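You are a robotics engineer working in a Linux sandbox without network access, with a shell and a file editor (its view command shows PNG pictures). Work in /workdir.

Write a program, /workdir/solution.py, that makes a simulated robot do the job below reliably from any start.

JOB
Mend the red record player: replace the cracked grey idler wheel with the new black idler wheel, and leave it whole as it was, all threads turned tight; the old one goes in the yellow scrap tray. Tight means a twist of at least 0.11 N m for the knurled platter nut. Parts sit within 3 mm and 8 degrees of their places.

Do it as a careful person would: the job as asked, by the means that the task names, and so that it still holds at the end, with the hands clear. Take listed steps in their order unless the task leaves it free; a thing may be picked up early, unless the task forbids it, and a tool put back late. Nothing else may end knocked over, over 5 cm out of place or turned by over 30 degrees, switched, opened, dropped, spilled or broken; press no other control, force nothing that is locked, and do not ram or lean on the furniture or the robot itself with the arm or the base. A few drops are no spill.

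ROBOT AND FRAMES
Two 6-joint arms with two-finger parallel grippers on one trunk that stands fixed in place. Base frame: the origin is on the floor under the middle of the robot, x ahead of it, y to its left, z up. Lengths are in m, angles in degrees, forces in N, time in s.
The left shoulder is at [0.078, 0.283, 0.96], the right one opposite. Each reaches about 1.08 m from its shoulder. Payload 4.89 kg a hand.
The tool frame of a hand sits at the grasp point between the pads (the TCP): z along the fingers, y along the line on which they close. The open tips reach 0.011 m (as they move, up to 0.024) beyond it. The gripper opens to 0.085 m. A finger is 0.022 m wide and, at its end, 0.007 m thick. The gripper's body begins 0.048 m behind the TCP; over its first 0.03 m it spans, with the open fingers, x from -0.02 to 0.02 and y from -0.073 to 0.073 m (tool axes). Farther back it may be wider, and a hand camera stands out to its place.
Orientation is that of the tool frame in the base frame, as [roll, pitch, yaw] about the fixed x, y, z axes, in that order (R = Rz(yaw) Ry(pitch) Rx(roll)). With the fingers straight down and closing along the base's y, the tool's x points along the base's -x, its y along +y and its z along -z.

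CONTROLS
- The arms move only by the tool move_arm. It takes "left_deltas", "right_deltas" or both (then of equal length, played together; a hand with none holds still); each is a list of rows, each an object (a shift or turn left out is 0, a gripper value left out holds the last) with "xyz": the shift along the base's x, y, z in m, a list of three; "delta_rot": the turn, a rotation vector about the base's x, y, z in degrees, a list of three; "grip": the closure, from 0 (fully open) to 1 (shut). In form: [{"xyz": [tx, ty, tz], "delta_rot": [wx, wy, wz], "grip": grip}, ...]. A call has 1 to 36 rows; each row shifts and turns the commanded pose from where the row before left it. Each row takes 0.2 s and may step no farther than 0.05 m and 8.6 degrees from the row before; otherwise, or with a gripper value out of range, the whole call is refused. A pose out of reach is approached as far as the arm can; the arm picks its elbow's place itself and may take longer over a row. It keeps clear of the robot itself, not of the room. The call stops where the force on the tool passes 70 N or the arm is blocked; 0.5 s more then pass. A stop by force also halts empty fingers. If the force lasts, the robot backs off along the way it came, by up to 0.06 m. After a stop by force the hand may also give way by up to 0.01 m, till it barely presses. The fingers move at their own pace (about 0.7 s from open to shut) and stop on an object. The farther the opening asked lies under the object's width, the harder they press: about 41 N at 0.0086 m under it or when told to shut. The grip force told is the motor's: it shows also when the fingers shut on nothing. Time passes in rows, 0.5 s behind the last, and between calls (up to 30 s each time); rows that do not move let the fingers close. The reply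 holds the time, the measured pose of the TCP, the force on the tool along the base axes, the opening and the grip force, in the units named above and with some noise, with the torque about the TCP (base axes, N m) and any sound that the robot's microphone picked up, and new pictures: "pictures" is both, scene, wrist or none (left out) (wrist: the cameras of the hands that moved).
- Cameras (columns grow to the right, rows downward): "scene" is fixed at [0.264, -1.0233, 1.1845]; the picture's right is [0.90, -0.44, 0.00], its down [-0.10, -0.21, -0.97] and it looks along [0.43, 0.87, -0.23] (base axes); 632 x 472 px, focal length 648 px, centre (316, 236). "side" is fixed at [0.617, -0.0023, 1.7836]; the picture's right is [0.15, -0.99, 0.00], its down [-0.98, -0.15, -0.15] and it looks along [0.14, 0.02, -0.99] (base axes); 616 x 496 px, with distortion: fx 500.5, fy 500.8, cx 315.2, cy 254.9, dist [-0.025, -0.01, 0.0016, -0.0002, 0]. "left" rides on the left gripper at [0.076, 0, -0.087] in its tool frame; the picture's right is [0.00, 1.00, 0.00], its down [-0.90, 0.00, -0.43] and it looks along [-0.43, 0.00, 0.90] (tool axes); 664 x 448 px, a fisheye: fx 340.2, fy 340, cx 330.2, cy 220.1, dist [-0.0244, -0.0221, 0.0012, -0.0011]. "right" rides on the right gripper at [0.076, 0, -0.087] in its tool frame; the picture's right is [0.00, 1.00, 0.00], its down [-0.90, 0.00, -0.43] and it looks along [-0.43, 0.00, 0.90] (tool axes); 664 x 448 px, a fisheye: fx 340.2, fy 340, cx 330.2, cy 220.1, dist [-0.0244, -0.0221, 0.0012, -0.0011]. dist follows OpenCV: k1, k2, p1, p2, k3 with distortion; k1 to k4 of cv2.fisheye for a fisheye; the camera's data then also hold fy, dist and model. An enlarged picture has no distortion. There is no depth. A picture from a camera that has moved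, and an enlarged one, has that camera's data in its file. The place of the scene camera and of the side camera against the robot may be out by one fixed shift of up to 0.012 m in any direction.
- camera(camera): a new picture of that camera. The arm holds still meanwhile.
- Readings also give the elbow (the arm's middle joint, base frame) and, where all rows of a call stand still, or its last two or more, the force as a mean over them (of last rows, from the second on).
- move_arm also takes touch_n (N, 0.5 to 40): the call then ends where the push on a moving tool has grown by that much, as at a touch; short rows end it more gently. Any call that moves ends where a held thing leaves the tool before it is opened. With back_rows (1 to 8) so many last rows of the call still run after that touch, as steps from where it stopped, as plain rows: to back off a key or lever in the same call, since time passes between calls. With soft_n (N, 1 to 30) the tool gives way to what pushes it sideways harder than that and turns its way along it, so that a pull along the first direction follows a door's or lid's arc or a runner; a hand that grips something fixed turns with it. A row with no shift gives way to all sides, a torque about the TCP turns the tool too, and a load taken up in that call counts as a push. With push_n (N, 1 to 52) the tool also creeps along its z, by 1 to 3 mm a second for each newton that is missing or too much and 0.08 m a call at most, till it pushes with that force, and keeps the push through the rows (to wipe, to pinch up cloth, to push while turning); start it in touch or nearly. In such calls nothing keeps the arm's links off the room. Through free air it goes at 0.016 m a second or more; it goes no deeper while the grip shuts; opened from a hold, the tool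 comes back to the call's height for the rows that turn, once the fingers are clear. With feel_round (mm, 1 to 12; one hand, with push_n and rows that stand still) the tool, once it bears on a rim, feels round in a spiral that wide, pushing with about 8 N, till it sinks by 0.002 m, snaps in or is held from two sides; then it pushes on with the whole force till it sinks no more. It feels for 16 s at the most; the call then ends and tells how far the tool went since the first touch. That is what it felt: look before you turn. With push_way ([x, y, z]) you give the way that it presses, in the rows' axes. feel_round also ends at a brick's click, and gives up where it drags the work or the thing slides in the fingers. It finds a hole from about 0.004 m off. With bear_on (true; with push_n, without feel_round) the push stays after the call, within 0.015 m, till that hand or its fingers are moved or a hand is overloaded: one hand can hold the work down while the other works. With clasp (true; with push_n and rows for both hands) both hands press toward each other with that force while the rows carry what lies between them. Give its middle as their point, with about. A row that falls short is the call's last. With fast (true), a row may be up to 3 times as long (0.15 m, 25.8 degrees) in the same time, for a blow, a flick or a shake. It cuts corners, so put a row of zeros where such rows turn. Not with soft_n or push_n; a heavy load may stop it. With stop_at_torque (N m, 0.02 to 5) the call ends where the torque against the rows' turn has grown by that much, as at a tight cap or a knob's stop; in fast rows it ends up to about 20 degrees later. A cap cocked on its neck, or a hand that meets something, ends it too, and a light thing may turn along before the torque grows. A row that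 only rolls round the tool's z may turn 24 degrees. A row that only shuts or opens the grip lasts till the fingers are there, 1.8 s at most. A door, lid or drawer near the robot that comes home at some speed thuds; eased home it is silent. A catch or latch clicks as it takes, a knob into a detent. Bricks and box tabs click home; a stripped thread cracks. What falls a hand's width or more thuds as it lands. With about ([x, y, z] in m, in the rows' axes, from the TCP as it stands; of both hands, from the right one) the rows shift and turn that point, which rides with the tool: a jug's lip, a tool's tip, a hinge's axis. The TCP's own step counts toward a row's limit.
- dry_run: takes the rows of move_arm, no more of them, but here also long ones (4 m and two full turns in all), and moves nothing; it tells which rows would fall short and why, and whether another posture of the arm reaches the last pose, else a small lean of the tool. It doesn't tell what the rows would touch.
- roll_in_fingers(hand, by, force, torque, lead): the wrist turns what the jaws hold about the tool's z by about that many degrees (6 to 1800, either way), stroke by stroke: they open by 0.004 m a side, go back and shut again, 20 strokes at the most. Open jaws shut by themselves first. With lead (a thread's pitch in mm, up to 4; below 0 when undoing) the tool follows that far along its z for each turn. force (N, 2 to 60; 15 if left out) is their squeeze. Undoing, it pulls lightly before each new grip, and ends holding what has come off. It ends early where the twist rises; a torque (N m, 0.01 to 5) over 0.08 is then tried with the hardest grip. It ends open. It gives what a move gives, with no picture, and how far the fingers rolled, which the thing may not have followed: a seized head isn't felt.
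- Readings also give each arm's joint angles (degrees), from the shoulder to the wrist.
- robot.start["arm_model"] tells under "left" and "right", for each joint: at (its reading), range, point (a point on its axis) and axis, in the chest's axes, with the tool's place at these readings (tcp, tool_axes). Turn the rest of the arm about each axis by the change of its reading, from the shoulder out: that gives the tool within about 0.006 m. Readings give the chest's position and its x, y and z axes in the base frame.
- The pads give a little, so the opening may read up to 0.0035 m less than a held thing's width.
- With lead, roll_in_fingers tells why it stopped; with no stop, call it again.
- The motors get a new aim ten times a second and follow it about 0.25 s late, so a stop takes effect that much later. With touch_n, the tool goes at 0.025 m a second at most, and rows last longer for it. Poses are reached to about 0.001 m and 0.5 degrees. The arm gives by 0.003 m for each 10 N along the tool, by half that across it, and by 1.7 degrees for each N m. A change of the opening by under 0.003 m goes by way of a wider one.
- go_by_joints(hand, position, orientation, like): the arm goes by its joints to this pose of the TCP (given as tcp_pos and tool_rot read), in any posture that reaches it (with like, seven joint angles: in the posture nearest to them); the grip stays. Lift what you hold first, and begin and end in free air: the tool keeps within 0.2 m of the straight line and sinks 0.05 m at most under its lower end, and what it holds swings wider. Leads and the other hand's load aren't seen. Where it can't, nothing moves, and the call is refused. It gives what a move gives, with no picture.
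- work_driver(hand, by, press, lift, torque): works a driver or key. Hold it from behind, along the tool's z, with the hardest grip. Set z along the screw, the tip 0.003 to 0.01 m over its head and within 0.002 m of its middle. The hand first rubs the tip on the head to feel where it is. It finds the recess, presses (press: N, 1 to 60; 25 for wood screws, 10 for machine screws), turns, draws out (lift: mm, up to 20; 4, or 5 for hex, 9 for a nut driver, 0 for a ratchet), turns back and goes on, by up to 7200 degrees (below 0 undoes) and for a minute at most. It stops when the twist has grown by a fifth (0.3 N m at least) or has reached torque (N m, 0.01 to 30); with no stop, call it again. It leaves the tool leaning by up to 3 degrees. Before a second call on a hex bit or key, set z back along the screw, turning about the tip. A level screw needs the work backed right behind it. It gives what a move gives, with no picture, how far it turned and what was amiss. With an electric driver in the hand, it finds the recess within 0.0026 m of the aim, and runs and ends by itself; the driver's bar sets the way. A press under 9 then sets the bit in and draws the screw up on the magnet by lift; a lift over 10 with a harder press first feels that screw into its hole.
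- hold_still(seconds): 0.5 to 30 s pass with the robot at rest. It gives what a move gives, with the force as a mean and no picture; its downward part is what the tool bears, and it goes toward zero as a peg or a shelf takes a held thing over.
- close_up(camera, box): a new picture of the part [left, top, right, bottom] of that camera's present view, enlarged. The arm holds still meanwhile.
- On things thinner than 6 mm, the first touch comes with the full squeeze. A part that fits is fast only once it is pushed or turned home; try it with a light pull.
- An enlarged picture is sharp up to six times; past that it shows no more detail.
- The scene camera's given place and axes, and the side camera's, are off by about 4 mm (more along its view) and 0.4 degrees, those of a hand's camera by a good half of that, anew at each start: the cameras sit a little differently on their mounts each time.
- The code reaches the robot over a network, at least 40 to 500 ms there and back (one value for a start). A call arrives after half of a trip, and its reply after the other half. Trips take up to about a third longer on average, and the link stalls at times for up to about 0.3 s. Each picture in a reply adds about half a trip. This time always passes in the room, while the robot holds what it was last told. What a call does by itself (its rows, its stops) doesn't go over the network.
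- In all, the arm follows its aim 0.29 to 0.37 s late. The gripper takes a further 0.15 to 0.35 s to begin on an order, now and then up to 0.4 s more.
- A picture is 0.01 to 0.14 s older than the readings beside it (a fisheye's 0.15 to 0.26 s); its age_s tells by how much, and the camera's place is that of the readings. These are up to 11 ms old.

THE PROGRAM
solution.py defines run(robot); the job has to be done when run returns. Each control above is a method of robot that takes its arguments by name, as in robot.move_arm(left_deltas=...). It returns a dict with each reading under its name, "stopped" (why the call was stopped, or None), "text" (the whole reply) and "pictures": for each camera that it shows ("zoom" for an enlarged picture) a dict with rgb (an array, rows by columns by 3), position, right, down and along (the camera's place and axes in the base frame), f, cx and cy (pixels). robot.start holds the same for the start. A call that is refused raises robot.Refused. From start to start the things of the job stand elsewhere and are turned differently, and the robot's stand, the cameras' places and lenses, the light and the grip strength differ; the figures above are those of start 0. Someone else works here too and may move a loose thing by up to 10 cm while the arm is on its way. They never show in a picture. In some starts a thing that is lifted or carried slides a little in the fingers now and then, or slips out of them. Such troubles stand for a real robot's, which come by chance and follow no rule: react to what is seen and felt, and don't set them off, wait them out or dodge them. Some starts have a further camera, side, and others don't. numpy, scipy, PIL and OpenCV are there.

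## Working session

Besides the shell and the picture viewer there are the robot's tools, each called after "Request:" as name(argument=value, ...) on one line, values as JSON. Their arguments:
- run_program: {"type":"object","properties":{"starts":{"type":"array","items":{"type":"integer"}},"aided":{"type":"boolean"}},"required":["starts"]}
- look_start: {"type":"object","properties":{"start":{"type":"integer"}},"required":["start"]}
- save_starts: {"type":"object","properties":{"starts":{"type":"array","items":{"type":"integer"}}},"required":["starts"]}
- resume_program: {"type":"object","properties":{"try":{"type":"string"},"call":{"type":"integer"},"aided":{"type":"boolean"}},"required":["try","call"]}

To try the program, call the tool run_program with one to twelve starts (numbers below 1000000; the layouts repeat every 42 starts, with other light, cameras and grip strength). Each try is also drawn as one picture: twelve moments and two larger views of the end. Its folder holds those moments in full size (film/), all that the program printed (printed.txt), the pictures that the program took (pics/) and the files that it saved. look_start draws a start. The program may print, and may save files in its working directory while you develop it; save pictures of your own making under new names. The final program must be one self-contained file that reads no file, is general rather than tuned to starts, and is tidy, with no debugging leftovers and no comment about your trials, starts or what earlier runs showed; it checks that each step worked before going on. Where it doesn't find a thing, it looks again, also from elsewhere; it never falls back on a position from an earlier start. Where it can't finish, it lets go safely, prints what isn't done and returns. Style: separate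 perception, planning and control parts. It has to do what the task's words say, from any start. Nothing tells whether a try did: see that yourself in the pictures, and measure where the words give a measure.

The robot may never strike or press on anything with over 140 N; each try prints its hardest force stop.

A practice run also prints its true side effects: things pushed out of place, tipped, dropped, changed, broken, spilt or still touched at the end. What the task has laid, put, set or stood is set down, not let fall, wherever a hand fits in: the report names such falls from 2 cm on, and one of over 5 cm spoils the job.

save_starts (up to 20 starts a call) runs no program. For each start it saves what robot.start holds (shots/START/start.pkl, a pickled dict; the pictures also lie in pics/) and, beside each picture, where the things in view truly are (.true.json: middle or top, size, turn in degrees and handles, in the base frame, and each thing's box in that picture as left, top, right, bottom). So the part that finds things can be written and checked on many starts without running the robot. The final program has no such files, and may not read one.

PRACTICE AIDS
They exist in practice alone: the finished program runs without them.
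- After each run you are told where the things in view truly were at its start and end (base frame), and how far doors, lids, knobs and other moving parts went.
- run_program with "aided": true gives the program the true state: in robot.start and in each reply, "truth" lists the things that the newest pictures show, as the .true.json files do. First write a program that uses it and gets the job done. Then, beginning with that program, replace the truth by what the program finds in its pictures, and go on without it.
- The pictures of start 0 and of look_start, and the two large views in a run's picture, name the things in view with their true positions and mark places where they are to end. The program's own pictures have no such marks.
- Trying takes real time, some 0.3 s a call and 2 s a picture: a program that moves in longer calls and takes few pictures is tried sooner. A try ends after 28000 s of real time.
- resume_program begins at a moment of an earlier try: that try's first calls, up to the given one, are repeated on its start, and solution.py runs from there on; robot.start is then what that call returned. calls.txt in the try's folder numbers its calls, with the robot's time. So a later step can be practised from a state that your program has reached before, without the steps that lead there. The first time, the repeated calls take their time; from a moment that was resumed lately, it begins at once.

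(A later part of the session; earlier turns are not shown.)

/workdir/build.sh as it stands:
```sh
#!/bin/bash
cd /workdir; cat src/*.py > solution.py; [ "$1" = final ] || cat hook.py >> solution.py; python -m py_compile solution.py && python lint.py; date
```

```bash
cd /workdir && sed -n 1,300p src/60_job.py
```

```text
# =============================================================================
# The job
# =============================================================================

ATTEMPTS = 6
REST = {'left': Frame(np.array([0.58, 0.48, 0.98]), FINGERS_DOWN),
        'right': Frame(np.array([0.58, -0.46, 0.98]), FINGERS_DOWN)}
SURVEY = (('right', (0.90, -0.12)), ('right', (0.76, -0.06)), ('left', (0.78, 0.52)), ('left', (0.80, 0.22)))
SKIM = 0.0035                           # height at which the fingertips pass just over the bench
STROKE = 288.0                          # a whole number of the nut's flats
STROKE_LEAD = THREAD_PITCH * STROKE / 360
SNUG_TORQUE, TIGHT_TORQUE = 0.10, 0.27  # the second is well over the 0.11 N m asked for


class Mender:
    """The steps of the repair. Each one checks its outcome and raises Trouble if it is wrong."""

    def __init__(self, robot):
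        self.left, self.right = Arm(robot, 'left'), Arm(robot, 'right')
        self.bench = Bench()
        self.free_strokes = self.strokes_on = 0

    # ---- Getting about

    def travel(self, arm, goal, gap=None, pause=0):
        if goal is None:
            raise Trouble(f'the {arm.side} hand has no way to get there')
        other = self.right if arm is self.left else self.left
        if goal is not REST[arm.side] and abs(other.frame.position[1] - goal.position[1]) < 0.45:
            self.rest(other)
        points = hand_points(max(arm.gap, gap or 0.0))
        if arm.part:
            points = np.vstack([points, underside_points(arm.part, arm.hold)])
        arm.move(*plan_route(self.bench, arm.aim, goal, points), gap=gap, pause=pause)

    def rest(self, arm):
        if np.linalg.norm(arm.frame.position - REST[arm.side].position) > 0.02:
            self.travel(arm, REST[arm.side])

    # ---- Looking

    def note(self, arm, picture):
        view = View(picture, arm.trim)
        self.bench.add_bare(bare_bench(view, self.bench.grid))
        return view

    def look_at(self, arm, target, distance):
        self.travel(arm, plan_view(self.bench, arm.side, target, distance), None if arm.part else FULL_OPENING, pause=2)
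        return self.note(arm, arm.picture())

    def views_around(self, near):
        """Pictures of the bench, from the place given outward, each by the hand that suits it."""
        for target in plan_search(self.bench, near):
            arm = self.left if target[1] > 0.0 else self.right
            if plan_view(self.bench, arm.side, target, 0.30):
                yield arm, self.look_at(arm, target, 0.30)

    def identify(self, arm, view, part, heights, rejected):
        """The pose of a part if it is in this hand's last picture, else None; other things go to rejected."""
        for guess in spot_candidates(view, part, heights, self.bench.may_hold)[:3]:
            picture = arm.close_up(guess.top, part.width / 2 + 0.015)
            pose = recognise_part(picture, arm.trim, part, guess)
            if pose:
                return pose
            rejected.append((View(picture, arm.trim), guess))
        return None

    def note_if_on_rim(self, part, looks):
        """Note where most of these enlarged pictures show a part standing on its rim; tells whether any does."""
        bench, sightings = self.bench, []
        for (view, guess), ground in product(looks, (bench.level, bench.level + DECK_HEIGHT)):
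            pose = find_on_rim(view, part, Pose(view.behind(guess.top, ground + part.radius) + part.radius * UP))
            if pose and bench.is_open_ground(at_height(pose.top, ground), part.radius + 0.008):
                sightings.append(pose)
        if sightings:
            votes = [sum(flat_distance(a.top, b.top) < 0.008 for b in sightings) for a in sightings]
            bench.places[part.edgewise] = sightings[int(np.argmax(votes))]
        return bool(sightings)

    def survey(self):
        """Find the free bench, the tray, the new wheel and the player."""
        bench = self.bench
        for arm in (self.left, self.right):
            self.note(arm, arm.first_view.picture)
        for side, place in SURVEY:
            arm = self.left if side == 'left' else self.right
            view = self.look_at(arm, at_height(place, bench.level), 0.34)
            if side == 'right':
                bench.tray = find_tray(view, bench.level) or bench.tray
            if side == 'right' and NEW_WHEEL not in bench.places:
                pose = self.identify(arm, view, NEW_WHEEL, [bench.level + NEW_WHEEL.height + BOARD_HEIGHT / 2], [])
                if pose:
                    bench.places[NEW_WHEEL] = pose
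        self.locate_player(chain([(arm, view)], self.views_around(at_height(SURVEY[-1][1], 0.0))))

    def locate_player(self, views):
        """Find the whole player by its platter and its deck in the first of these pictures that shows it."""
        bench = self.bench
        for _, view in views:
            hubs = spot_candidates(view, PLATTER, [bench.level + PLATTER.seat], bench.may_hold)
            if hubs:
                bench.player = Layout(hubs[0].top, find_player_yaw(view, hubs[0].top, bench.level))
                bench.places.update({part: bench.seat(part) for part in (NUT, PLATTER, CAP, OLD_WHEEL)})
                return
        raise Trouble('the record player is not in sight')

    def gauge(self):
        """Feel the height of the nut, then fit its place and the left camera's mount to pictures of it."""
        arm, bench = self.left, self.bench

        def over(pose, yaw):
            return backed_off(frame_for(planned_hold(NUT), pose, yaw))

        nut = bench.seat(NUT)
        self.travel(arm, over(nut, 0.0).shifted(0.01 * UP), NUT.width + FINGER_ROOM, pause=2)
        nut = follow_part(arm.close_up(nut.top, 0.036), arm.trim, NUT, nut, 0.02, 0.008, 0.0)
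        if nut is None:
            self.locate_player(self.views_around(bench.player.origin))
            raise Trouble('the platter nut is not in sight')
        arm.move(Frame(nut.top + (tip_reach(0.0) + 0.016) * UP, FINGERS_DOWN), gap=0.0, pause=4)
        if not arm.touch(-0.028 * UP, 3.0):
            raise Trouble('the platter nut was not felt')
        nut = Pose(at_height(nut.top, arm.frame.position[2] - tip_reach(0.0)))
        bench.level = nut.top[2] - NUT.seat
        arm.move(over(nut, 0.0), gap=NUT.width + FINGER_ROOM, pause=3)
        pictures = [arm.close_up(nut.top, 0.026)]
        for turn in (STROKE / 2 - 36, 36 - STROKE):
            arm.send(roll_rows(turn, 22) + [STILL] * 2)
            pictures.append(arm.close_up(nut.top, 0.026))
        nut, support, trim = calibrate_camera(pictures, arm.trim, NUT, nut, 0.0, 0.0)
        if support < 0.5:
            raise Trouble('the pictures of the platter nut do not agree')
        arm.trim, bench.player.origin = trim, nut.top
        bench.places.update({part: bench.seat(part) for part in (NUT, PLATTER, CAP, OLD_WHEEL)})

    def align_right_camera(self):
        """Correct the right camera's place so that it sees the nut where the left hand found it."""
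        arm, nut = self.right, self.bench.seat(NUT)
        for distance in (0.20, 0.17, 0.25):
            self.travel(arm, plan_view(self.bench, arm.side, nut.top, distance), pause=2)
            picture = arm.close_up(nut.top, 0.030)
            seen = follow_part(picture, arm.trim, NUT, nut, 0.015, 0.008, 0.0)
            if seen:
                arm.trim = arm.trim + np.append((nut.top - seen.top) @ View(picture).axes, np.zeros(3))
                return
        raise Trouble('the right camera does not see the platter nut')

    def reserve_platter_spot(self):
        """Choose where the platter will stand, so that no small part is set down there."""
        frame = plan_parking(self.bench, 'left', PLATTER, planned_hold(PLATTER), self.bench.player.origin)
        if frame is None:
            self.look_at(self.left, at_height(SURVEY[2][1], self.bench.level), 0.28)
            raise Trouble('there is no room for the platter on the bench')
        self.bench.platter_spot = frame.position

    def search(self, part):
        """Look all over the bench for a part, which may lie on either face or stand on its rim."""
        bench = self.bench
        near = bench.last_seen.get(part, at_height(SURVEY[0][1], 0.0))
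        heights = [bench.level + support + part.height for support in (BOARD_HEIGHT / 2, DECK_HEIGHT + 0.005)]
        if part is NUT:
            heights.append(bench.level + NUT.seat - 0.005)
        rejected = []
        for arm, view in self.views_around(near):
            pose = self.identify(arm, view, part, heights, rejected)
            if pose:
                bench.places[part] = bench.resting(part, pose, view)
                return
        if part is PLATTER or not self.note_if_on_rim(part, rejected):
            bench.false_alarms.clear()
            raise Trouble(f'the {part.name} is not in sight')

    def look_closely(self, arm, part, expected):
        """The pose of a part that lies in front of the fingers, near where it is expected, or None."""
        if part.on_rim:
            picture = arm.close_up(expected.top - part.radius * UP, part.radius + 0.014)
            return find_on_rim(View(picture, arm.trim), part, expected)
        picture = arm.close_up(expected.top, part.width / 2 + 0.014)
        seen = follow_part(picture, arm.trim, part, expected, 0.012, 0.003, 6.0)
        return seen and self.bench.resting(part, seen, View(picture, arm.trim))

    def lose(self, arm, part, expected):
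        """Give up the place of a part that is not seen there, and see whether it stands there on its rim."""
        if part.on_rim:
            return self.bench.doubt(part)
        self.bench.forget(part, expected.top)
        if part is not PLATTER:
            self.note_if_on_rim(part, [(View(arm.close_up(expected.top, part.radius + 0.02), arm.trim), expected)])

    def check_hold(self, arm):
        """See whether the held part has slid in the fingers, and go by where it is now."""
        expected = arm.held_pose
        picture = arm.close_up(expected.top, arm.part.width / 2 + 0.012)
        seen = find_held_part(picture, arm.trim, arm.part, expected, arm.frame.rotation.apply([0.0, 1.0, 0.0]))
        if seen is None:
            raise Trouble(f'the {arm.part.name} is no longer held squarely')
        arm.hold = arm.frame.to_tool(seen)

    # ---- Taking hold

    def approach(self, arm, part, plan):
        """Bring the open fingers round a part, after a last look at it; gives its pose."""
        bench = self.bench
        for _ in range(3):
            expected = bench.places[part]
            grasp = plan(expected)
            if grasp is None:
                bench.doubt(part)
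                raise Trouble(f'the {part.name} lies where no hand can take it')
            self.travel(arm, backed_off(grasp), part.width + FINGER_ROOM, pause=2)
            pose = self.look_closely(arm, part, expected)
            if pose is None:
                self.lose(arm, part, expected)
                raise Trouble(f'the {part.name} is not where it was')
            bench.places[part] = pose
            if np.linalg.norm(pose.top - expected.top) < 0.008 and angle_between(pose.axis, expected.axis) < 8:
                break
        grasp = plan(pose)
        if grasp is None:
            raise Trouble(f'the fingers have no room round the {part.name}')
        arm.move(backed_off(grasp), backed_off(grasp, part.bite + 0.004))
        way = grasp.position - arm.aim.position
        if arm.touch(way, 4.0, 0.0025):
            arm.move(backed_off(arm.frame, 0.003))
            if (grasp.position - arm.frame.position) @ unit(way) > part.bite - 0.002:
                raise Trouble(f'the fingers met something beside the {part.name}')
        return pose

    def pick(self, arm, part, plan):
        pose = self.approach(arm, part, plan)
        if not arm.grasp(part, pose):
            self.bench.doubt(part)
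            raise Trouble(f'the fingers did not shut on the {part.name}')
        del self.bench.places[part]
        if self.bench.is_on_seat(part, pose):
            self.note_post(part, pose)
            if part is NUT:
                self.unscrew()
            if arm.touch((part.entry + 0.008) * UP, 25.0, 0.004):
                raise Trouble(f'the {part.name} does not come off')
        return pose

    def note_post(self, part, pose):
        """Correct the player's turn by a part that is seen on the idler pin."""
        bench = self.bench
        if part in (CAP, OLD_WHEEL) and pose.tilt < 3 and pose.top[2] < bench.seat(part).top[2] + 0.002:
            bench.pin = pose.top
            bench.player.yaw = bearing(pose.top - bench.player.origin) - bearing(IDLER_PIN)

    def left_grasp(self, part, pose):
        if part is NUT and self.bench.is_on_seat(part, pose):
            return frame_for(planned_hold(NUT), pose, -STROKE / 2)
        return plan_grasp(self.bench, 'left', part, pose, [0], self.bench.work_yaw)

    def bring_within_reach(self, part):
        """Find a part and, if the left hand cannot take it squarely, have it set down in a better place."""
        bench = self.bench
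        if part not in bench.places and part.edgewise not in bench.places:
            self.search(part)
        if part not in bench.places:
            self.lay_flat(part)
        if self.left_grasp(part, bench.places[part]) is None:
            arm = self.right if plan_fetch(bench, 'right', part, bench.places[part]) else self.left
            self.pick(arm, part, lambda pose: plan_fetch(bench, arm.side, part, pose))
            self.park(arm)

    def take(self, part):
        self.bring_within_reach(part)
        if self.pick(self.left, part, lambda pose: self.left_grasp(part, pose)).upside_down:
            self.turn_over()
            raise Trouble(f'the {part.name} lay upside down')

    # ---- Letting go

    def set_down(self, arm, goal):
        """Lower the held part until it rests, then let go."""
        part = arm.part
        try:
            self.travel(arm, goal and goal.shifted(0.012 * UP))
            if not arm.touch(-0.018 * UP, part.weight + 3.0) or arm.frame.position[2] > goal.position[2] + 0.009:
                raise Blocked(f'the {part.name} found no level rest')
        except Blocked:
            self.bench.rule_out(arm.held_pose.top, part.radius)
            raise
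        floor = goal.to_base(arm.hold)
        lying = at_height(arm.held_pose.top, floor.top[2] - top_above_support(part, floor.axis) + part.height)
        arm.release()
        self.bench.places[part] = Pose(lying, facing=yaw_and_axis(goal.rotation)[0] + 90)
        arm.move(arm.aim.shifted(HOVER * UP))

    def park(self, arm):
        self.set_down(arm, plan_parking(self.bench, arm.side, arm.part, arm.hold, arm.frame.position))

    def turning_spot(self, part):
        plan = plan_turning(self.bench, part, self.left.frame.position)
        if plan is None:
            raise Trouble(f'there is no room to turn the {part.name} over')
        return plan
```

```bash
cd /workdir && sed -n 301,560p src/60_job.py; cat hook.py; cat rep.sh; cat inj.sh
```

```text
    def quarter_turn(self, part, spot, start, goal):
        arm = self.left
        arm.touch(start.position - arm.aim.position, 6.0, 0.0025)
        if not arm.grasp(part, spot):
            self.bench.rule_out(spot.top, GRID_STEP)
            raise Trouble(f'the {part.name} could not be turned over')
        arm.move(start.shifted(HOVER * UP), goal.shifted(HOVER * UP), goal.shifted(SKIM * UP), pause=2)
        arm.touch(goal.position - arm.aim.position, 6.0)
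        arm.release(0.006)

    def turn_over(self):
        """Stand the part in the left hand on free bench and turn it onto its other face."""
        arm, part = self.left, self.left.part
        spot, (take, on_rim, swung, take_again, leave) = self.turning_spot(part)
        self.set_down(arm, frame_for(arm.hold, spot, self.bench.work_yaw))
        self.travel(arm, take.shifted(0.02 * UP), part.width + FINGER_ROOM, pause=2)
        self.quarter_turn(part, spot, take, on_rim)
        arm.move(*(frame.shifted(SKIM * UP) for frame in (on_rim, swung, take_again)), pause=2)
        self.quarter_turn(part, spot, take_again, leave)
        arm.move(arm.aim.shifted(HOVER * UP))

    def lay_flat(self, part):
        """Take a part that stands on its rim by its faces, stand it on free bench and turn it onto one of them."""
        arm, bench, edgewise = self.left, self.bench, part.edgewise
        self.take(edgewise)
        spot, (*_, take, leave) = self.turning_spot(part)
        standing = spot.shifted((edgewise.height - part.height) * UP)
        self.set_down(arm, frame_for(arm.hold, standing, spot.facing % 180 - 90))
        self.travel(arm, take.shifted(0.02 * UP), part.width + FINGER_ROOM, pause=2)
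        del bench.places[edgewise]
        bench.places[part] = spot
        self.quarter_turn(part, spot, take, leave)
        arm.move(arm.aim.shifted(HOVER * UP))

    def lower_onto_post(self, yaw, play):
        """Feed the held part onto its pin or spindle until it is no more than the play above its seat."""
        arm, part = self.left, self.left.part
        seat = self.bench.seat(part)
        self.travel(arm, frame_for(arm.hold, seat.shifted((part.entry + 0.010) * UP), yaw), pause=2)
        self.check_hold(arm)
        arm.move(frame_for(arm.hold, seat.shifted((part.entry + 0.003) * UP), yaw))

        def height():
            return arm.held_pose.top[2] - seat.top[2]

        for _ in range(5):
            before = height()
            arm.touch(-(before + 0.007) * UP, part.weight + 4.0)
            if height() < -0.0045:
                raise Trouble(f'the {part.name} missed its place')
            if height() < play:
                return
            if before - height() < 0.0005:
                arm.send([STILL] * 5, push_n=10.0, feel_round=4.0)
        raise Trouble(f'the {part.name} does not go on')

    def snap_on(self):
        arm = self.left
        for force in (13.0, 22.0):
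            if not arm.heard('snap'):
                arm.touch(-0.012 * UP, force, 0.001)
        if not arm.heard('snap'):
            raise Trouble('the idler cap did not snap on')

    def confirm_seated(self, part):
        """Let go, lift the hand and see that the part sits where it belongs."""
        arm, bench = self.left, self.bench
        seat = bench.places[part] = bench.seat(part)
        arm.release()
        arm.move(arm.aim.shifted(HOVER * UP), pause=2)
        pose = self.look_closely(arm, part, seat)
        if pose is None:
            bench.forget(part, seat.top)
        else:
            bench.places[part] = pose
        if pose is None or np.linalg.norm(pose.top - seat.top) > 0.003 or pose.tilt > 6:
            raise Trouble(f'the {part.name} is not seen on its seat')

    # ---- The nut

    def regrip_nut(self, top, yaw):
        """Open, turn the wrist back to a yaw and take the nut again."""
        arm = self.left
        pose = Pose(at_height(self.bench.seat(NUT).top, top))
        goal = frame_for(planned_hold(NUT), pose, yaw)
        arm.part = None
        arm.send([grip_row(NUT.width + 0.010)] + roll_rows(yaw - yaw_and_axis(arm.aim.rotation)[0], 23))
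        arm.move(goal)
        if not arm.grasp(NUT, pose):
            raise Trouble('the fingers did not shut on the platter nut')

    def nut_is_free(self):
        return not self.left.touch(0.006 * UP, 3.0, 0.001)

    def unscrew(self):
        arm = self.left
        top = arm.held_pose.top[2]
        highest = self.bench.seat(NUT).top[2] + NUT.entry
        if top > highest - 0.003 and self.nut_is_free():
            return
        for strokes in range(1, 16):
            arm.send([row(1.5 * STROKE_LEAD * UP)] + roll_rows(STROKE, 21))
            top = min(top + STROKE_LEAD, highest)
            if self.nut_is_free():
                self.free_strokes = max(self.free_strokes, strokes - 3)
                return
            self.regrip_nut(top, -STROKE / 2)
        raise Trouble('the platter nut does not come off')

    def start_nut(self):
        """Set the nut on the spindle and turn it until the thread holds it."""
        arm = self.left
        self.take(NUT)
        self.lower_onto_post(STROKE / 2, NUT.entry + 0.002)
        arm.send(roll_rows(-STROKE, 12), push_n=5.0, stop_at_torque=0.2)
        self.strokes_on = 1
        arm.send([row(0.001 * UP), STILL])
        if self.nut_is_free():
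            raise Trouble('the thread of the platter nut did not catch')

    def tighten_nut(self):
        arm = self.left
        seat = self.bench.seat(NUT).top[2]
        for _ in range(15):
            self.regrip_nut(max(seat, seat + NUT.entry - (self.strokes_on + 1) * STROKE_LEAD), STROKE / 2)
            rows = roll_rows(-STROKE, 21 if self.strokes_on < self.free_strokes else 8)
            self.strokes_on += 1
            if arm.send(rows, stop_at_torque=SNUG_TORQUE) and self.nip_up(seat):
                return self.confirm_seated(NUT)
        raise Trouble('the platter nut does not get tight')

    def nip_up(self, seat):
        """Turn on in small steps; tells whether the twist has reached the tight torque."""
        arm = self.left
        if yaw_and_axis(arm.aim.rotation)[0] < -70:
            self.regrip_nut(seat, 0.0)
        for _ in range(45):
            arm.send(roll_rows(-1.5, 1.5))
            if arm.read('wrist_torque')[2] >= TIGHT_TORQUE:
                return True
        return False

    # ---- The steps

    def take_off(self, part):
        self.take(part)
        self.park(self.left)

    def locate_tray(self):
        bench = self.bench
        near = bench.tray.origin if bench.tray else at_height(SURVEY[1][1], 0.0)
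        for _, view in self.views_around(near):
            tray = find_tray(view, bench.level)
            if tray:
                bench.tray = tray
                return
        raise Trouble('the scrap tray is not in sight')

    def scrap_old_wheel(self):
        arm, bench = self.left, self.bench
        if bench.tray is None:
            self.locate_tray()
        self.take(OLD_WHEEL)
        bench.tray = find_tray(self.look_at(arm, bench.tray.origin, 0.21), bench.level) or bench.tray
        self.set_down(arm, plan_scrapping(bench, arm.side, OLD_WHEEL, arm.hold))
        view = self.look_at(arm, bench.tray.origin, 0.24)
        bench.tray = find_tray(view, bench.level)
        pose = self.look_closely(arm, OLD_WHEEL, bench.places[OLD_WHEEL])
        if not (bench.tray and pose and bench.is_in_tray(pose.top)):
            raise Trouble('the grey idler wheel is not seen in the scrap tray')

    def put_on(self, part):
        self.take(part)
        self.lower_onto_post(self.bench.work_yaw, 0.0035)
        if part is CAP:
            self.snap_on()
        self.confirm_seated(part)

    def steps(self):
        return (('find the things on the bench', self.survey),
                ('measure the record player', self.gauge),
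                ('align the right camera', self.align_right_camera),
                ('find room for the platter', self.reserve_platter_spot),
                ('bring the black idler wheel near', lambda: self.bring_within_reach(NEW_WHEEL)),
                ('take off the platter nut', lambda: self.take_off(NUT)),
                ('take off the platter', lambda: self.take_off(PLATTER)),
                ('take off the idler cap', lambda: self.take_off(CAP)),
                ('lay the grey idler wheel in the scrap tray', self.scrap_old_wheel),
                ('put on the black idler wheel', lambda: self.put_on(NEW_WHEEL)),
                ('press on the idler cap', lambda: self.put_on(CAP)),
                ('put on the platter', lambda: self.put_on(PLATTER)),
                ('start the platter nut on its thread', self.start_nut),
                ('turn the platter nut tight', self.tighten_nut))

    def free_hands(self):
        """After trouble: note a dropped part as lost, and stand a held one on the bench."""
        for arm in (self.left, self.right):
            part = arm.part
            if part and arm.gap < part.width - 0.006:
                self.bench.forget(part, arm.held_pose.top)
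                arm.release()
            elif part and arm.touch((part.entry + 0.008) * UP, 12.0, 0.002):
                self.bench.places[part] = arm.held_pose
                arm.release()
            elif part:
                self.park(arm)
            if arm.frame.position[2] < self.bench.level + 0.15:
                if arm.gap > 0.005 and arm.read('grasp_force') > 5:
                    arm.release()
                arm.move(arm.aim.shifted(0.02 * UP))

    def attempt(self, step):
        """Run a step until it works; gives the last trouble if it never does."""
        trouble = None
        for _ in range(ATTEMPTS):
            try:
                if trouble:
                    self.free_hands()
                step()
                return None
            except (Trouble, self.left.robot.Refused) as error:
                trouble = error
        return trouble

    def let_go(self):
        """Lower whatever could not be stood on the bench until it rests on something, and open the hand."""
        for arm in (self.left, self.right):
            if arm.part:
                any(arm.touch(-0.05 * UP, arm.part.weight + 3.0) for _ in range(6))
                arm.release()
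                arm.move(arm.aim.shifted(HOVER * UP))

    def withdraw(self):
        self.rest(self.left)
        self.rest(self.right)


def run(robot):
    mender = Mender(robot)
    steps = mender.steps()
    for index, (_, step) in enumerate(steps):
        trouble = mender.attempt(step)
        if trouble:
            mender.attempt(mender.free_hands)
            mender.attempt(mender.let_go)
            print(f'Stopped: {trouble}. Not done: ' + '; '.join(name for name, _ in steps[index:]) + '.')
            break
    mender.attempt(mender.withdraw)


# ---- development logging ----
import traceback as _tb, time as _time
np.set_printoptions(precision=1, suppress=True, linewidth=220)
_log = open('log.txt', 'w')
_depth = [0]
_calls = [0]
def _p(*a): print(' ' * _depth[0] + ' '.join(str(x) for x in a), file=_log, flush=True)
def _s(v):
    if isinstance(v, Part): return v.name + ' (rim)' * v.on_rim
    if isinstance(v, Arm): return v.side
    if isinstance(v, Pose): return 'P%s t%.1f' % (v.top * 1000, v.tilt) + (' f%.0f' % v.facing if v.facing else '')
    if isinstance(v, Frame):
        y, a = yaw_and_axis(v.rotation); return 'F%s y%.0f t%.0f' % (v.position * 1000, y, angle_between(a, UP))
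    if isinstance(v, Layout): return 'L%s y%.1f' % (v.origin * 1000, v.yaw)
    if isinstance(v, np.ndarray): return str(v * 1000)
    if isinstance(v, float): return '%.4g' % v
    if isinstance(v, (list, tuple)): return '[' + ', '.join(_s(x) for x in v[:3]) + ']'
    if isinstance(v, (dict, View, Bench)) or callable(v): return '.'
    return str(v)
def _wrap(f, name, skip, enter=True):
    def g(*a, **k):
        if enter: _p('>', name, *[_s(x) for x in a[skip:]])
        _depth[0] += 1
        try:
            r = f(*a, **k)
        except Trouble as e:
            if not getattr(e, 'told', 0): _p('!! TROUBLE', e, '@call', _calls[0]); e.told = 1
            raise
        finally:
            _depth[0] -= 1
        if r is not None or not enter: _p('=', name, _s(r))
        return r
    return g
for _n, _f in list(vars(Mender).items()):
    if callable(_f) and _n not in ('__init__', 'travel', 'rest', 'note', 'views_around', 'steps', 'left_grasp', 'attempt', 'regrip_nut', 'nut_is_free'):
        setattr(Mender, _n, _wrap(_f, _n, 1))
_al = Mender.align_right_camera
def _al2(self):
    _al(self); _p('right trim', _s(self.right.trim))
Mender.align_right_camera = _al2
_looks = []
_truth = [None]
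def _keep(f, name):
    def g(picture, trim, part, expected, *a):
        r = f(picture, trim, part, expected, *a)
        _looks.append(dict(fn=name, call=_calls[0], part=part.name, trim=trim, expected=(expected.top, expected.axis), args=a, result=r and (r.top, r.axis), truth=_truth[0],
                           pic={**picture, 'rgb': cv2.imencode('.jpg', picture['rgb'], [1, 97])[1]}))
        import pickle; pickle.dump(_looks, open('looks.pkl', 'wb'))
        return r
    return g
for _n in ('follow_part', 'recognise_part', 'find_held_part'):
    globals()[_n] = _keep(globals()[_n], _n)
for _n in ('follow_part', 'recognise_part', 'find_held_part', 'calibrate_camera', 'find_tray', 'find_player_yaw', 'spot_candidates'):
    globals()[_n] = _wrap(globals()[_n], _n, 9, False)
_fit = fit_pose
def fit_pose(*a, **k):
    r = _fit(*a, **k); _p('. fit', _s(r[0]), 'support %.2f' % r[1]); return r
class _Robot:
    def __init__(s, robot): s._r = robot; s.start = robot.start; s.Refused = robot.Refused
    def __getattr__(s, name):
        def g(**k):
            r = getattr(s._r, name)(**k); _calls[0] += 1
            if name == 'move_arm':
                h = 'left' if 'left_deltas' in k else 'right'
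                fr = Frame(np.array(r[h + '_tcp_pos']), Rotation.from_euler('xyz', r[h + '_tool_rot'], degrees=True))
                extra = [l for l in r['text'].split('\n') if not l.startswith(('left_', 'right_', 'chest', 't:', 'left joints', 'right joints', 'stopped'))]
                _p('#%d t%.0f' % (_calls[0], r['t']), h[0], len(k[h + '_deltas']), {a: b for a, b in k.items() if 'deltas' not in a} or '', _s(fr),
                   'f', r[h + '_contact_force'], 'tz', r[h + '_wrist_torque'][2], 'gap %.1f' % (r[h + '_finger_gap'] * 1000), (r['stopped'] or '')[:90], ' | '.join(extra)[:200])
            else:
                _p('#%d' % _calls[0], name, k); _truth[0] = r.get('truth')
                for t in r.get('truth') or []:
                    if name == 'close_up' and any(n in t['name'] for n in ('nut', 'platter', 'wheel', 'cap')) and abs(View(r['pictures']['zoom']).project(np.array(t['centre'])) - 330).max() < 330:
                        _p('   T', t['name'], t.get('centre'), t.get('foot_top_z'))
            return r
        return g
_run = run
def run(robot):
    try:
        _run(_Robot(robot))
    except Exception:
        _p(_tb.format_exc()); raise
    _p('cpu', _time.process_time())
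#!/bin/bash
cd /workdir; n=${1:-$(ls runs | tail -1 | cut -c1-3)}
for d in runs/${n}_*; do echo "== ${d#runs/}: $(grep -h "TROUBLE\|leant\|INJECT\|Error" $d/log.txt | sed 's/^ *//; s/!! TROUBLE the //; s/@call /@/; s/^\(#[0-9]*\).*\(the [a-z]* [a-z]* leant[^|]*\).*/\1 \2/; s/INJECT \([a-z ]*\) P.*/[\1]/' | cut -c1-70 | tr '\n' ';')"; done
#!/bin/bash
# inj.sh seed p nut platter cap old new
cd /workdir; ./build.sh; echo "SEED=$1; P_DROP=$2; LIMIT={'platter nut':$3,'platter':$4,'idler cap':$5,'grey idler wheel':$6,'black idler wheel':$7}" >> solution.py; cat inject.py >> solution.py; python -m py_compile solution.py
```

```bash
cd /workdir && cp -r src src_bak033 && ./build.sh
```

```text
unused: [] long lines: [] lines 1596
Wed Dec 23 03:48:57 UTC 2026
```

Request:
run_program(starts=[51,52,53,54,55,56,57,59,60,61,62,63], aided=true)

```text
start 51: the program ran to its end; ended at 450 s after 212 calls; force stops 0; side effects: none; picture: runs/033_start51/film.png
truly, at the start (base frame, m): red record player middle [0.809, 0.158, 0.78], turned -124.0 degrees; black idler wheel middle [0.855, -0.193, 0.743], turned -100.0 degrees; record platter middle [0.827, 0.184, 0.802], turned -124.0 degrees; knurled platter nut middle [0.827, 0.184, 0.828], turned -124.0 degrees; player scrap top [0.708, -0.129, 0.734], turned -117.0 degrees; yellow scrap tray middle [0.708, -0.129, 0.744], turned -117.0 degrees
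truly, at the end (base frame, m): red record player middle [0.809, 0.157, 0.78], turned -124.0 degrees; black idler wheel middle [0.769, 0.173, 0.787], turned -100.0 degrees; record platter middle [0.827, 0.184, 0.802], turned -124.0 degrees; knurled platter nut middle [0.827, 0.184, 0.828], turned 26.0 degrees; cracked grey idler wheel middle [0.709, -0.131, 0.738], turned -131.0 degrees; player scrap top [0.708, -0.129, 0.734], turned -117.0 degrees; yellow scrap tray middle [0.708, -0.129, 0.744], turned -117.0 degrees

start 52: the program ran to its end; ended at 451 s after 214 calls; force stops 0; side effects: none; picture: runs/033_start52/film.png
truly, at the start (base frame, m): red record player middle [0.876, 0.135, 0.78], turned -128.0 degrees; black idler wheel middle [1.015, -0.152, 0.74], turned -88.0 degrees; record platter middle [0.895, 0.16, 0.802], turned -128.0 degrees; knurled platter nut middle [0.895, 0.16, 0.828], turned -128.0 degrees; player scrap top [0.785, -0.147, 0.734], turned -70.0 degrees; yellow scrap tray middle [0.785, -0.147, 0.744], turned -70.0 degrees
truly, at the end (base frame, m): red record player middle [0.876, 0.135, 0.78], turned -128.0 degrees; black idler wheel middle [0.838, 0.154, 0.787], turned -76.0 degrees; record platter middle [0.896, 0.161, 0.802], turned -129.0 degrees; knurled platter nut middle [0.896, 0.161, 0.828], turned -4.0 degrees; cracked grey idler wheel middle [0.79, -0.149, 0.738], turned -128.0 degrees; player scrap top [0.785, -0.147, 0.734], turned -70.0 degrees; yellow scrap tray middle [0.785, -0.147, 0.744], turned -70.0 degrees

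start 53: the program ran to its end; ended at 467 s after 217 calls; force stops 0; side effects: none; picture: runs/033_start53/film.png
truly, at the start (base frame, m): red record player middle [0.859, 0.159, 0.78], turned -67.0 degrees; black idler wheel middle [0.934, -0.06, 0.743], turned 40.0 degrees; record platter middle [0.846, 0.188, 0.802], turned -67.0 degrees; knurled platter nut middle [0.846, 0.188, 0.828], turned -67.0 degrees; player scrap top [0.756, -0.144, 0.734], turned -89.0 degrees; yellow scrap tray middle [0.756, -0.144, 0.744], turned -89.0 degrees; new spares board middle [0.95, -0.113, 0.734], turned -82.0 degrees
truly, at the end (base frame, m): red record player middle [0.859, 0.159, 0.78], turned -67.0 degrees; black idler wheel middle [0.824, 0.134, 0.787], turned 45.0 degrees; record platter middle [0.846, 0.188, 0.802], turned -68.0 degrees; white idler cap middle [0.825, 0.134, 0.797], turned -68.0 degrees; knurled platter nut middle [0.846, 0.188, 0.828], turned -2.0 degrees; cracked grey idler wheel middle [0.758, -0.147, 0.738], turned -129.0 degrees; player scrap top [0.756, -0.144, 0.734], turned -89.0 degrees; yellow scrap tray middle [0.756, -0.144, 0.744], turned -89.0 degrees

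start 54: the program ran to its end; ended at 557 s after 226 calls; force stops 0; side effects: none; picture: runs/033_start54/film.png
truly, at the start (base frame, m): red record player middle [0.797, 0.117, 0.78], turned -72.0 degrees; black idler wheel middle [0.928, -0.092, 0.734], turned 10.0 degrees; record platter middle [0.787, 0.147, 0.802], turned -72.0 degrees; knurled platter nut middle [0.787, 0.147, 0.828], turned -72.0 degrees; player scrap top [0.704, -0.202, 0.734], turned -64.0 degrees; yellow scrap tray middle [0.704, -0.202, 0.744], turned -64.0 degrees
truly, at the end (base frame, m): red record player middle [0.797, 0.117, 0.78], turned -72.0 degrees; black idler wheel middle [0.761, 0.095, 0.787], turned 12.0 degrees; record platter middle [0.787, 0.147, 0.802], turned -72.0 degrees; white idler cap middle [0.761, 0.095, 0.797], turned -71.0 degrees; knurled platter nut middle [0.787, 0.147, 0.828], turned 71.0 degrees; cracked grey idler wheel middle [0.707, -0.206, 0.738], turned -135.0 degrees; player scrap top [0.704, -0.202, 0.734], turned -64.0 degrees; yellow scrap tray middle [0.704, -0.202, 0.744], turned -64.0 degrees

start 55: the program ran to its end; ended at 504 s after 213 calls; force stops 0; side effects: none; picture: runs/033_start55/film.png
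truly, at the start (base frame, m): red record player middle [0.829, 0.147, 0.78], turned -44.0 degrees; black idler wheel middle [0.998, -0.153, 0.734], turned -66.0 degrees; record platter middle [0.806, 0.169, 0.802], turned -44.0 degrees; knurled platter nut middle [0.806, 0.169, 0.828], turned -44.0 degrees; player scrap top [0.738, -0.171, 0.734], turned -113.0 degrees; yellow scrap tray middle [0.738, -0.171, 0.744], turned -113.0 degrees
truly, at the end (base frame, m): red record player middle [0.83, 0.147, 0.78], turned -44.0 degrees; black idler wheel middle [0.807, 0.111, 0.787], turned -49.0 degrees; record platter middle [0.807, 0.169, 0.802], turned -44.0 degrees; white idler cap middle [0.808, 0.111, 0.797], turned -44.0 degrees; knurled platter nut middle [0.807, 0.169, 0.828], turned 107.0 degrees; cracked grey idler wheel middle [0.742, -0.174, 0.738], turned -132.0 degrees; player scrap top [0.738, -0.171, 0.734], turned -113.0 degrees; yellow scrap tray middle [0.738, -0.171, 0.744], turned -113.0 degrees

start 56: the program ran to its end; ended at 540 s after 220 calls; force stops 0; side effects: none; picture: runs/033_start56/film.png
truly, at the start (base frame, m): red record player middle [0.841, 0.204, 0.78], turned -62.0 degrees; black idler wheel middle [0.857, -0.056, 0.743], turned 129.0 degrees; record platter middle [0.826, 0.233, 0.802], turned -62.0 degrees; knurled platter nut middle [0.826, 0.233, 0.828], turned -62.0 degrees; player scrap top [0.695, -0.067, 0.734], turned -97.0 degrees; yellow scrap tray middle [0.695, -0.067, 0.744], turned -97.0 degrees; new spares board middle [0.88, -0.108, 0.734], turned -105.0 degrees
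truly, at the end (base frame, m): red record player middle [0.841, 0.204, 0.78], turned -62.0 degrees; black idler wheel middle [0.81, 0.176, 0.787], turned 133.0 degrees; record platter middle [0.826, 0.232, 0.802], turned -62.0 degrees; white idler cap middle [0.809, 0.176, 0.797], turned -110.0 degrees; knurled platter nut middle [0.826, 0.232, 0.828], turned 71.0 degrees; cracked grey idler wheel middle [0.697, -0.07, 0.738], turned -128.0 degrees; player scrap top [0.695, -0.068, 0.734], turned -97.0 degrees

start 57: the program ran to its end; ended at 470 s after 211 calls; force stops 0; side effects: none; picture: runs/033_start57/film.png
truly, at the start (base frame, m): red record player middle [0.871, 0.155, 0.78], turned -121.0 degrees; black idler wheel middle [0.948, -0.126, 0.743], turned 60.0 degrees; record platter middle [0.887, 0.182, 0.802], turned -121.0 degrees; knurled platter nut middle [0.887, 0.182, 0.828], turned -121.0 degrees; player scrap top [0.765, -0.189, 0.734], turned -102.0 degrees
truly, at the end (base frame, m): red record player middle [0.871, 0.155, 0.78], turned -121.0 degrees; black idler wheel middle [0.83, 0.168, 0.787], turned 67.0 degrees; record platter middle [0.887, 0.183, 0.802], turned -120.0 degrees; knurled platter nut middle [0.887, 0.182, 0.828], turned 35.0 degrees; cracked grey idler wheel middle [0.771, -0.191, 0.738], turned -124.0 degrees; player scrap top [0.765, -0.189, 0.734], turned -102.0 degrees; yellow scrap tray middle [0.765, -0.189, 0.744], turned -102.0 degrees

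start 59: the program ran to its end; ended at 476 s after 221 calls; force stops 0; side effects: none; picture: runs/033_start59/film.png
truly, at the start (base frame, m): red record player middle [0.854, 0.136, 0.78], turned -90.0 degrees; black idler wheel middle [0.94, -0.119, 0.743], turned 89.0 degrees; record platter middle [0.854, 0.168, 0.802], turned -90.0 degrees; knurled platter nut middle [0.854, 0.168, 0.828], turned -90.0 degrees; player scrap top [0.758, -0.15, 0.734], turned -84.0 degrees; yellow scrap tray middle [0.758, -0.15, 0.744], turned -84.0 degrees
truly, at the end (base frame, m): red record player middle [0.854, 0.136, 0.78], turned -90.0 degrees; black idler wheel middle [0.813, 0.126, 0.787], turned 100.0 degrees; record platter middle [0.854, 0.168, 0.802], turned -90.0 degrees; white idler cap middle [0.813, 0.126, 0.797], turned -90.0 degrees; knurled platter nut middle [0.854, 0.168, 0.828], turned 51.0 degrees; cracked grey idler wheel middle [0.761, -0.153, 0.738], turned -130.0 degrees; player scrap top [0.758, -0.15, 0.734], turned -84.0 degrees; yellow scrap tray middle [0.758, -0.15, 0.744], turned -84.0 degrees

start 60: the program ran to its end; ended at 486 s after 213 calls; force stops 0; side effects: none; picture: runs/033_start60/film.png
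truly, at the start (base frame, m): red record player middle [0.869, 0.094, 0.78], turned -96.0 degrees; black idler wheel middle [1.04, -0.162, 0.734], turned 163.0 degrees; record platter middle [0.872, 0.126, 0.802], turned -96.0 degrees; knurled platter nut middle [0.872, 0.126, 0.828], turned -96.0 degrees; player scrap top [0.772, -0.241, 0.734], turned -102.0 degrees
truly, at the end (base frame, m): red record player middle [0.869, 0.094, 0.78], turned -96.0 degrees; black idler wheel middle [0.826, 0.089, 0.787], turned 171.0 degrees; record platter middle [0.872, 0.126, 0.802], turned -96.0 degrees; knurled platter nut middle [0.872, 0.126, 0.828], turned 34.0 degrees; cracked grey idler wheel middle [0.778, -0.247, 0.738], turned -132.0 degrees; player scrap top [0.772, -0.241, 0.734], turned -102.0 degrees; yellow scrap tray middle [0.772, -0.241, 0.744], turned -102.0 degrees

start 61: the program ran to its end; ended at 488 s after 219 calls; force stops 0; side effects: none; picture: runs/033_start61/film.png
truly, at the start (base frame, m): red record player middle [0.845, 0.143, 0.78], turned -90.0 degrees; black idler wheel middle [0.894, -0.159, 0.743], turned -118.0 degrees; record platter middle [0.845, 0.175, 0.802], turned -90.0 degrees; knurled platter nut middle [0.845, 0.175, 0.828], turned -90.0 degrees; player scrap top [0.779, -0.222, 0.734], turned -81.0 degrees; yellow scrap tray middle [0.779, -0.222, 0.744], turned -81.0 degrees
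truly, at the end (base frame, m): red record player middle [0.846, 0.143, 0.78], turned -90.0 degrees; black idler wheel middle [0.804, 0.133, 0.787], turned -112.0 degrees; record platter middle [0.846, 0.175, 0.802], turned -90.0 degrees; knurled platter nut middle [0.846, 0.175, 0.828], turned 35.0 degrees; cracked grey idler wheel middle [0.788, -0.228, 0.738], turned -131.0 degrees; player scrap top [0.779, -0.222, 0.734], turned -81.0 degrees; yellow scrap tray middle [0.779, -0.222, 0.744], turned -81.0 degrees

start 62: the program ran to its end; ended at 505 s after 231 calls; force stops 0; side effects: none; picture: runs/033_start62/film.png
truly, at the start (base frame, m): red record player middle [0.923, 0.154, 0.78], turned -88.0 degrees; black idler wheel middle [0.932, -0.186, 0.743], turned 159.0 degrees; record platter middle [0.922, 0.186, 0.802], turned -88.0 degrees; knurled platter nut middle [0.922, 0.186, 0.828], turned -88.0 degrees; player scrap top [0.788, -0.081, 0.734], turned -95.0 degrees; yellow scrap tray middle [0.788, -0.081, 0.744], turned -95.0 degrees
truly, at the end (base frame, m): red record player middle [0.923, 0.155, 0.78], turned -88.0 degrees; black idler wheel middle [0.881, 0.144, 0.787], turned 165.0 degrees; record platter middle [0.922, 0.186, 0.802], turned -89.0 degrees; white idler cap middle [0.882, 0.144, 0.797], turned -88.0 degrees; knurled platter nut middle [0.922, 0.187, 0.828], turned 34.0 degrees; cracked grey idler wheel middle [0.791, -0.083, 0.738], turned -124.0 degrees; player scrap top [0.788, -0.081, 0.734], turned -95.0 degrees

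start 63: the program ran to its end; ended at 446 s after 209 calls; force stops 0; side effects: none; picture: runs/033_start63/film.png
truly, at the start (base frame, m): red record player middle [0.792, 0.322, 0.78], turned -110.0 degrees; black idler wheel middle [0.858, -0.052, 0.743], turned -132.0 degrees; record platter middle [0.803, 0.352, 0.802], turned -110.0 degrees; knurled platter nut middle [0.803, 0.352, 0.828], turned -110.0 degrees; player scrap top [0.714, 0.022, 0.734], turned -75.0 degrees; yellow scrap tray middle [0.714, 0.022, 0.744], turned -75.0 degrees
truly, at the end (base frame, m): red record player middle [0.792, 0.322, 0.78], turned -110.0 degrees; black idler wheel middle [0.75, 0.327, 0.787], turned -127.0 degrees; record platter middle [0.803, 0.352, 0.802], turned -110.0 degrees; knurled platter nut middle [0.803, 0.352, 0.828], turned 35.0 degrees; cracked grey idler wheel middle [0.715, 0.02, 0.738], turned -122.0 degrees; player scrap top [0.714, 0.022, 0.734], turned -75.0 degrees
```

```bash
cd /workdir && ./rep.sh 033; for d in runs/033_*; do echo $d $(grep -c . $d/log.txt) $(tail -1 $d/log.txt) $(cat $d/printed.txt | head -3); done; grep -n "idler cap" runs/033_start56/log.txt | head -60
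```

```text
== 033_start51: 
== 033_start52: 
== 033_start53: 
== 033_start54: idler cap is not where it was @139;
== 033_start55: 
== 033_start56: idler cap is not where it was @132;
== 033_start57: 
== 033_start59: black idler wheel is not where it was @119;
== 033_start60: 
== 033_start61: platter nut slipped out of the fingers @159;
== 033_start62: black idler wheel is not where it was @119;
== 033_start63: 
runs/033_start51 470 cpu 11.61611214
runs/033_start52 471 cpu 11.203417322
runs/033_start53 474 cpu 11.191333342
runs/033_start54 530 cpu 14.180020444
runs/033_start55 470 cpu 11.75761896
runs/033_start56 519 cpu 14.037433276
runs/033_start57 468 cpu 11.36751182
runs/033_start59 506 cpu 13.269960194
runs/033_start60 470 cpu 10.6800428
runs/033_start61 514 cpu 13.917076462
runs/033_start62 528 cpu 15.993049655
runs/033_start63 466 cpu 10.876856416
186:> take_off idler cap
187: > take idler cap
188:  > bring_within_reach idler cap
189:  > pick left idler cap .
190:   > approach left idler cap .
192:    > look_closely left idler cap P[810.1 174.1 801.8] t0.0
194:        T white idler cap [0.809, 0.176, 0.797] [0.792, 0.802]
204:   > note_post idler cap P[810.  174.9 801.8] t0.0
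292:> put_on idler cap
293: > take idler cap
294:  > bring_within_reach idler cap
295:  > pick left idler cap .
296:   > approach left idler cap .
298:    > look_closely left idler cap P[726.8  95.3 739.8] t0.0 f119
303:    > lose left idler cap P[726.8  95.3 739.8] t0.0 f119
305:     > note_if_on_rim idler cap [[., P[726.8  95.3 739.8] t0.0 f119]]
307:    !! TROUBLE the idler cap is not where it was @call 132
310:> put_on idler cap
311: > take idler cap
312:  > bring_within_reach idler cap
313:   > search idler cap
318:    > identify left . idler cap [0.7443, 0.7908] []
321:        T white idler cap [0.658, 0.027, 0.735] [0.73, 0.74]
338:  > pick left idler cap .
339:   > approach left idler cap .
341:    > look_closely left idler cap P[658.3  26.2 741.8] t18.4
343:        T white idler cap [0.658, 0.027, 0.735] [0.73, 0.74]
349:    > look_closely left idler cap P[658.7  26.  739.8] t0.0
351:        T white idler cap [0.658, 0.027, 0.735] [0.73, 0.74]
366:      T white idler cap [0.809, 0.177, 0.813] [0.808, 0.818]
377: > confirm_seated idler cap
380:  > look_closely left idler cap P[809.9 175.  801.8] t0.0
383:      T white idler cap [0.809, 0.176, 0.797] [0.792, 0.802]
```

View /workdir/runs/033_start56/film.png

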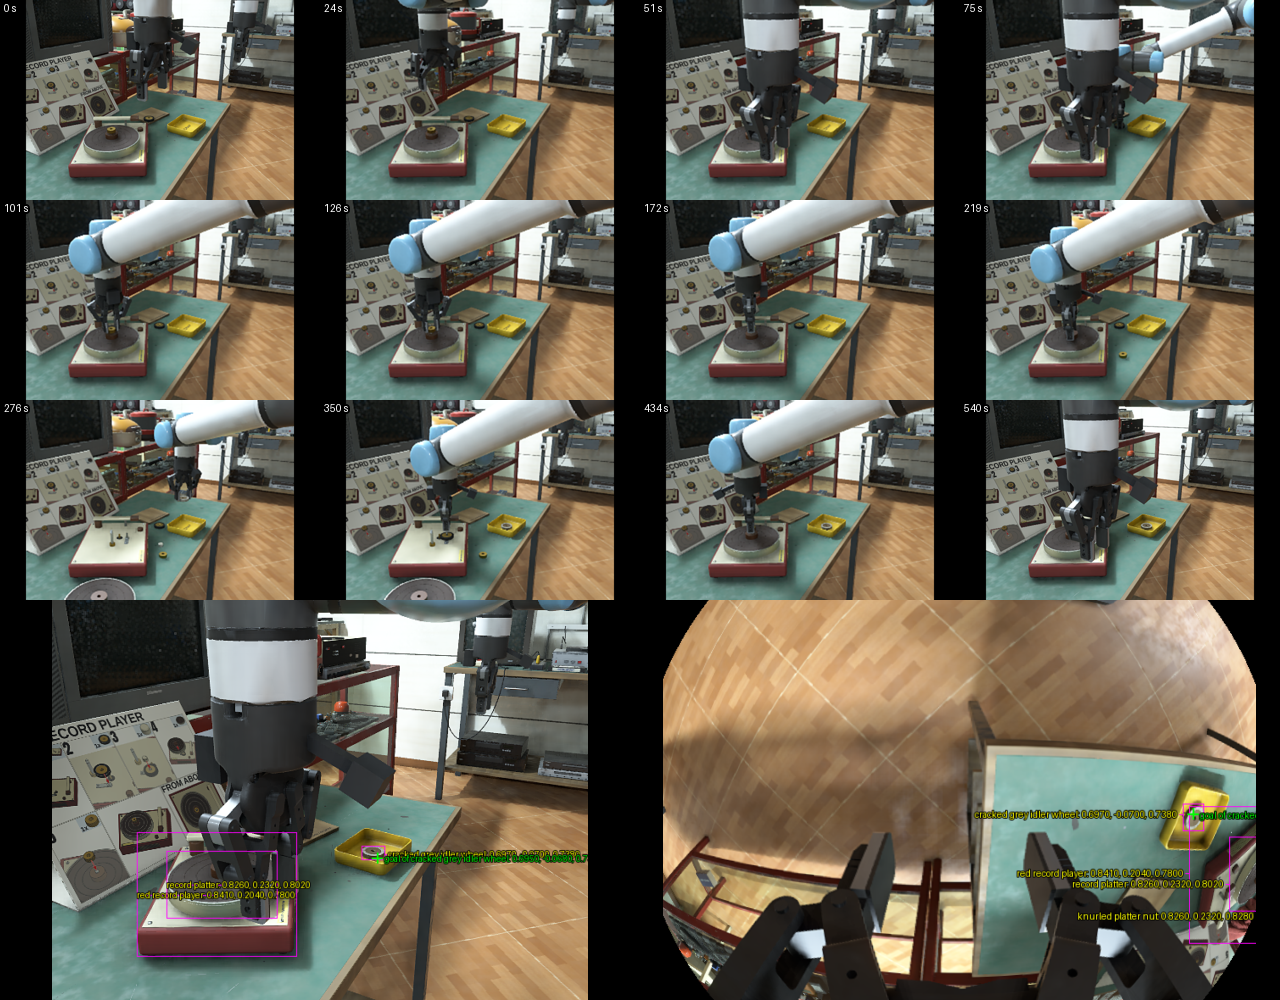

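```bash
cd /workdir && ls runs | cut -c1-3 | sort | uniq -c | tr '\n' ' '; echo; for n in 018 019 020 021 022 023 024 033; do echo "--- $n"; ./rep.sh $n 2>/dev/null | grep -v ': $' | cut -c1-220; done
```

```text
      1 003       1 004       1 005       1 006       1 007       1 008       1 009       1 010       1 011       1 012       1 013       1 014       1 015       3 016       8 017       2 018       1 019       3 020       8 021      12 022      12 023       8 024       2 025       8 026       6 027       6 028       6 029      12 030       4 031       4 032      12 033 
--- 018
== 018_start16: left arm fell short of its goal @140;right hand has no way to get there @146;right hand has no way to get there @146;right hand has no way to get there @146;right hand has no way to get there @146;
== 018_start5: right arm fell short of its goal @32;left arm fell short of its goal @138;right hand has no way to get there @143;right hand has no way to get there @143;right hand has no way to get there @143;right hand 
--- 019
== 019_start16: KeyError: 'left';
--- 020
== 020_start10: fingers did not shut on the black idler wheel @27;right arm was stopped on its way @28;fingers did not shut on the black idler wheel @34;black idler wheel is not where it was @37;fingers did not shut on t
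== 020_start16: platter nut slipped out of the fingers @76;
--- 021
== 021_start0: idler cap did not snap on @139;
== 021_start21: idler cap did not snap on @144;idler cap did not snap on @164;idler cap did not snap on @181;idler cap is not seen on its seat @200;fingers did not shut on the idler cap @207;
== 021_start30: platter missed its place @150;
== 021_start6: platter missed its place @153;
--- 022
== 022_start12: black idler wheel is not where it was @26;
== 022_start15: grey idler wheel slipped out of the fingers @107;
== 022_start7: platter nut is not where it was @156;
== 022_start8: platter slipped out of the fingers @147;
--- 023
== 023_start19: platter nut is not where it was @155;
== 023_start22: platter is not where it was @144;
== 023_start29: platter nut slipped out of the fingers @77;left arm was stopped on its way @78;platter is not where it was @161;
== 023_start31: platter slipped out of the fingers @148;
== 023_start44: platter nut slipped out of the fingers @78;
--- 024
== 024_start42: [black idler wheel];black idler wheel slipped out of the fingers @32;[platter];platter slipped out of the fingers @165;[platter nut];platter nut slipped out of the fingers @189;fingers did not shut on the
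== 024_start43: [idler cap];idler cap slipped out of the fingers @100;fingers did not shut on the idler cap @111;fingers did not shut on the idler cap @118;fingers did not shut on the idler cap @125;fingers did not shut 
== 024_start45: [black idler wheel];black idler wheel slipped out of the fingers @32;[black idler wheel];black idler wheel slipped out of the fingers @45;[platter];platter slipped out of the fingers @116;[grey idler whee
== 024_start46: [black idler wheel];black idler wheel slipped out of the fingers @32;[platter];platter slipped out of the fingers @103;[idler cap];idler cap slipped out of the fingers @125;[grey idler wheel];grey idler w
== 024_start47: [idler cap];idler cap slipped out of the fingers @100;[grey idler wheel];grey idler wheel slipped out of the fingers @123;grey idler wheel is not where it was @132;[black idler wheel];black idler wheel sl
== 024_start48: [black idler wheel];black idler wheel slipped out of the fingers @32;[black idler wheel];black idler wheel slipped out of the fingers @47;[platter];platter slipped out of the fingers @118;[idler cap];idle
== 024_start49: [platter nut];platter nut slipped out of the fingers @80;[platter nut];platter nut slipped out of the fingers @93;[idler cap];idler cap slipped out of the fingers @126;[grey idler wheel];grey idler wheel 
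== 024_start50: [black idler wheel];black idler wheel slipped out of the fingers @32;[platter nut];platter nut slipped out of the fingers @93;[platter];platter slipped out of the fingers @116;[grey idler wheel];grey idle
--- 033
== 033_start54: idler cap is not where it was @139;
== 033_start56: idler cap is not where it was @132;
== 033_start59: black idler wheel is not where it was @119;
== 033_start61: platter nut slipped out of the fingers @159;
== 033_start62: black idler wheel is not where it was @119;
```

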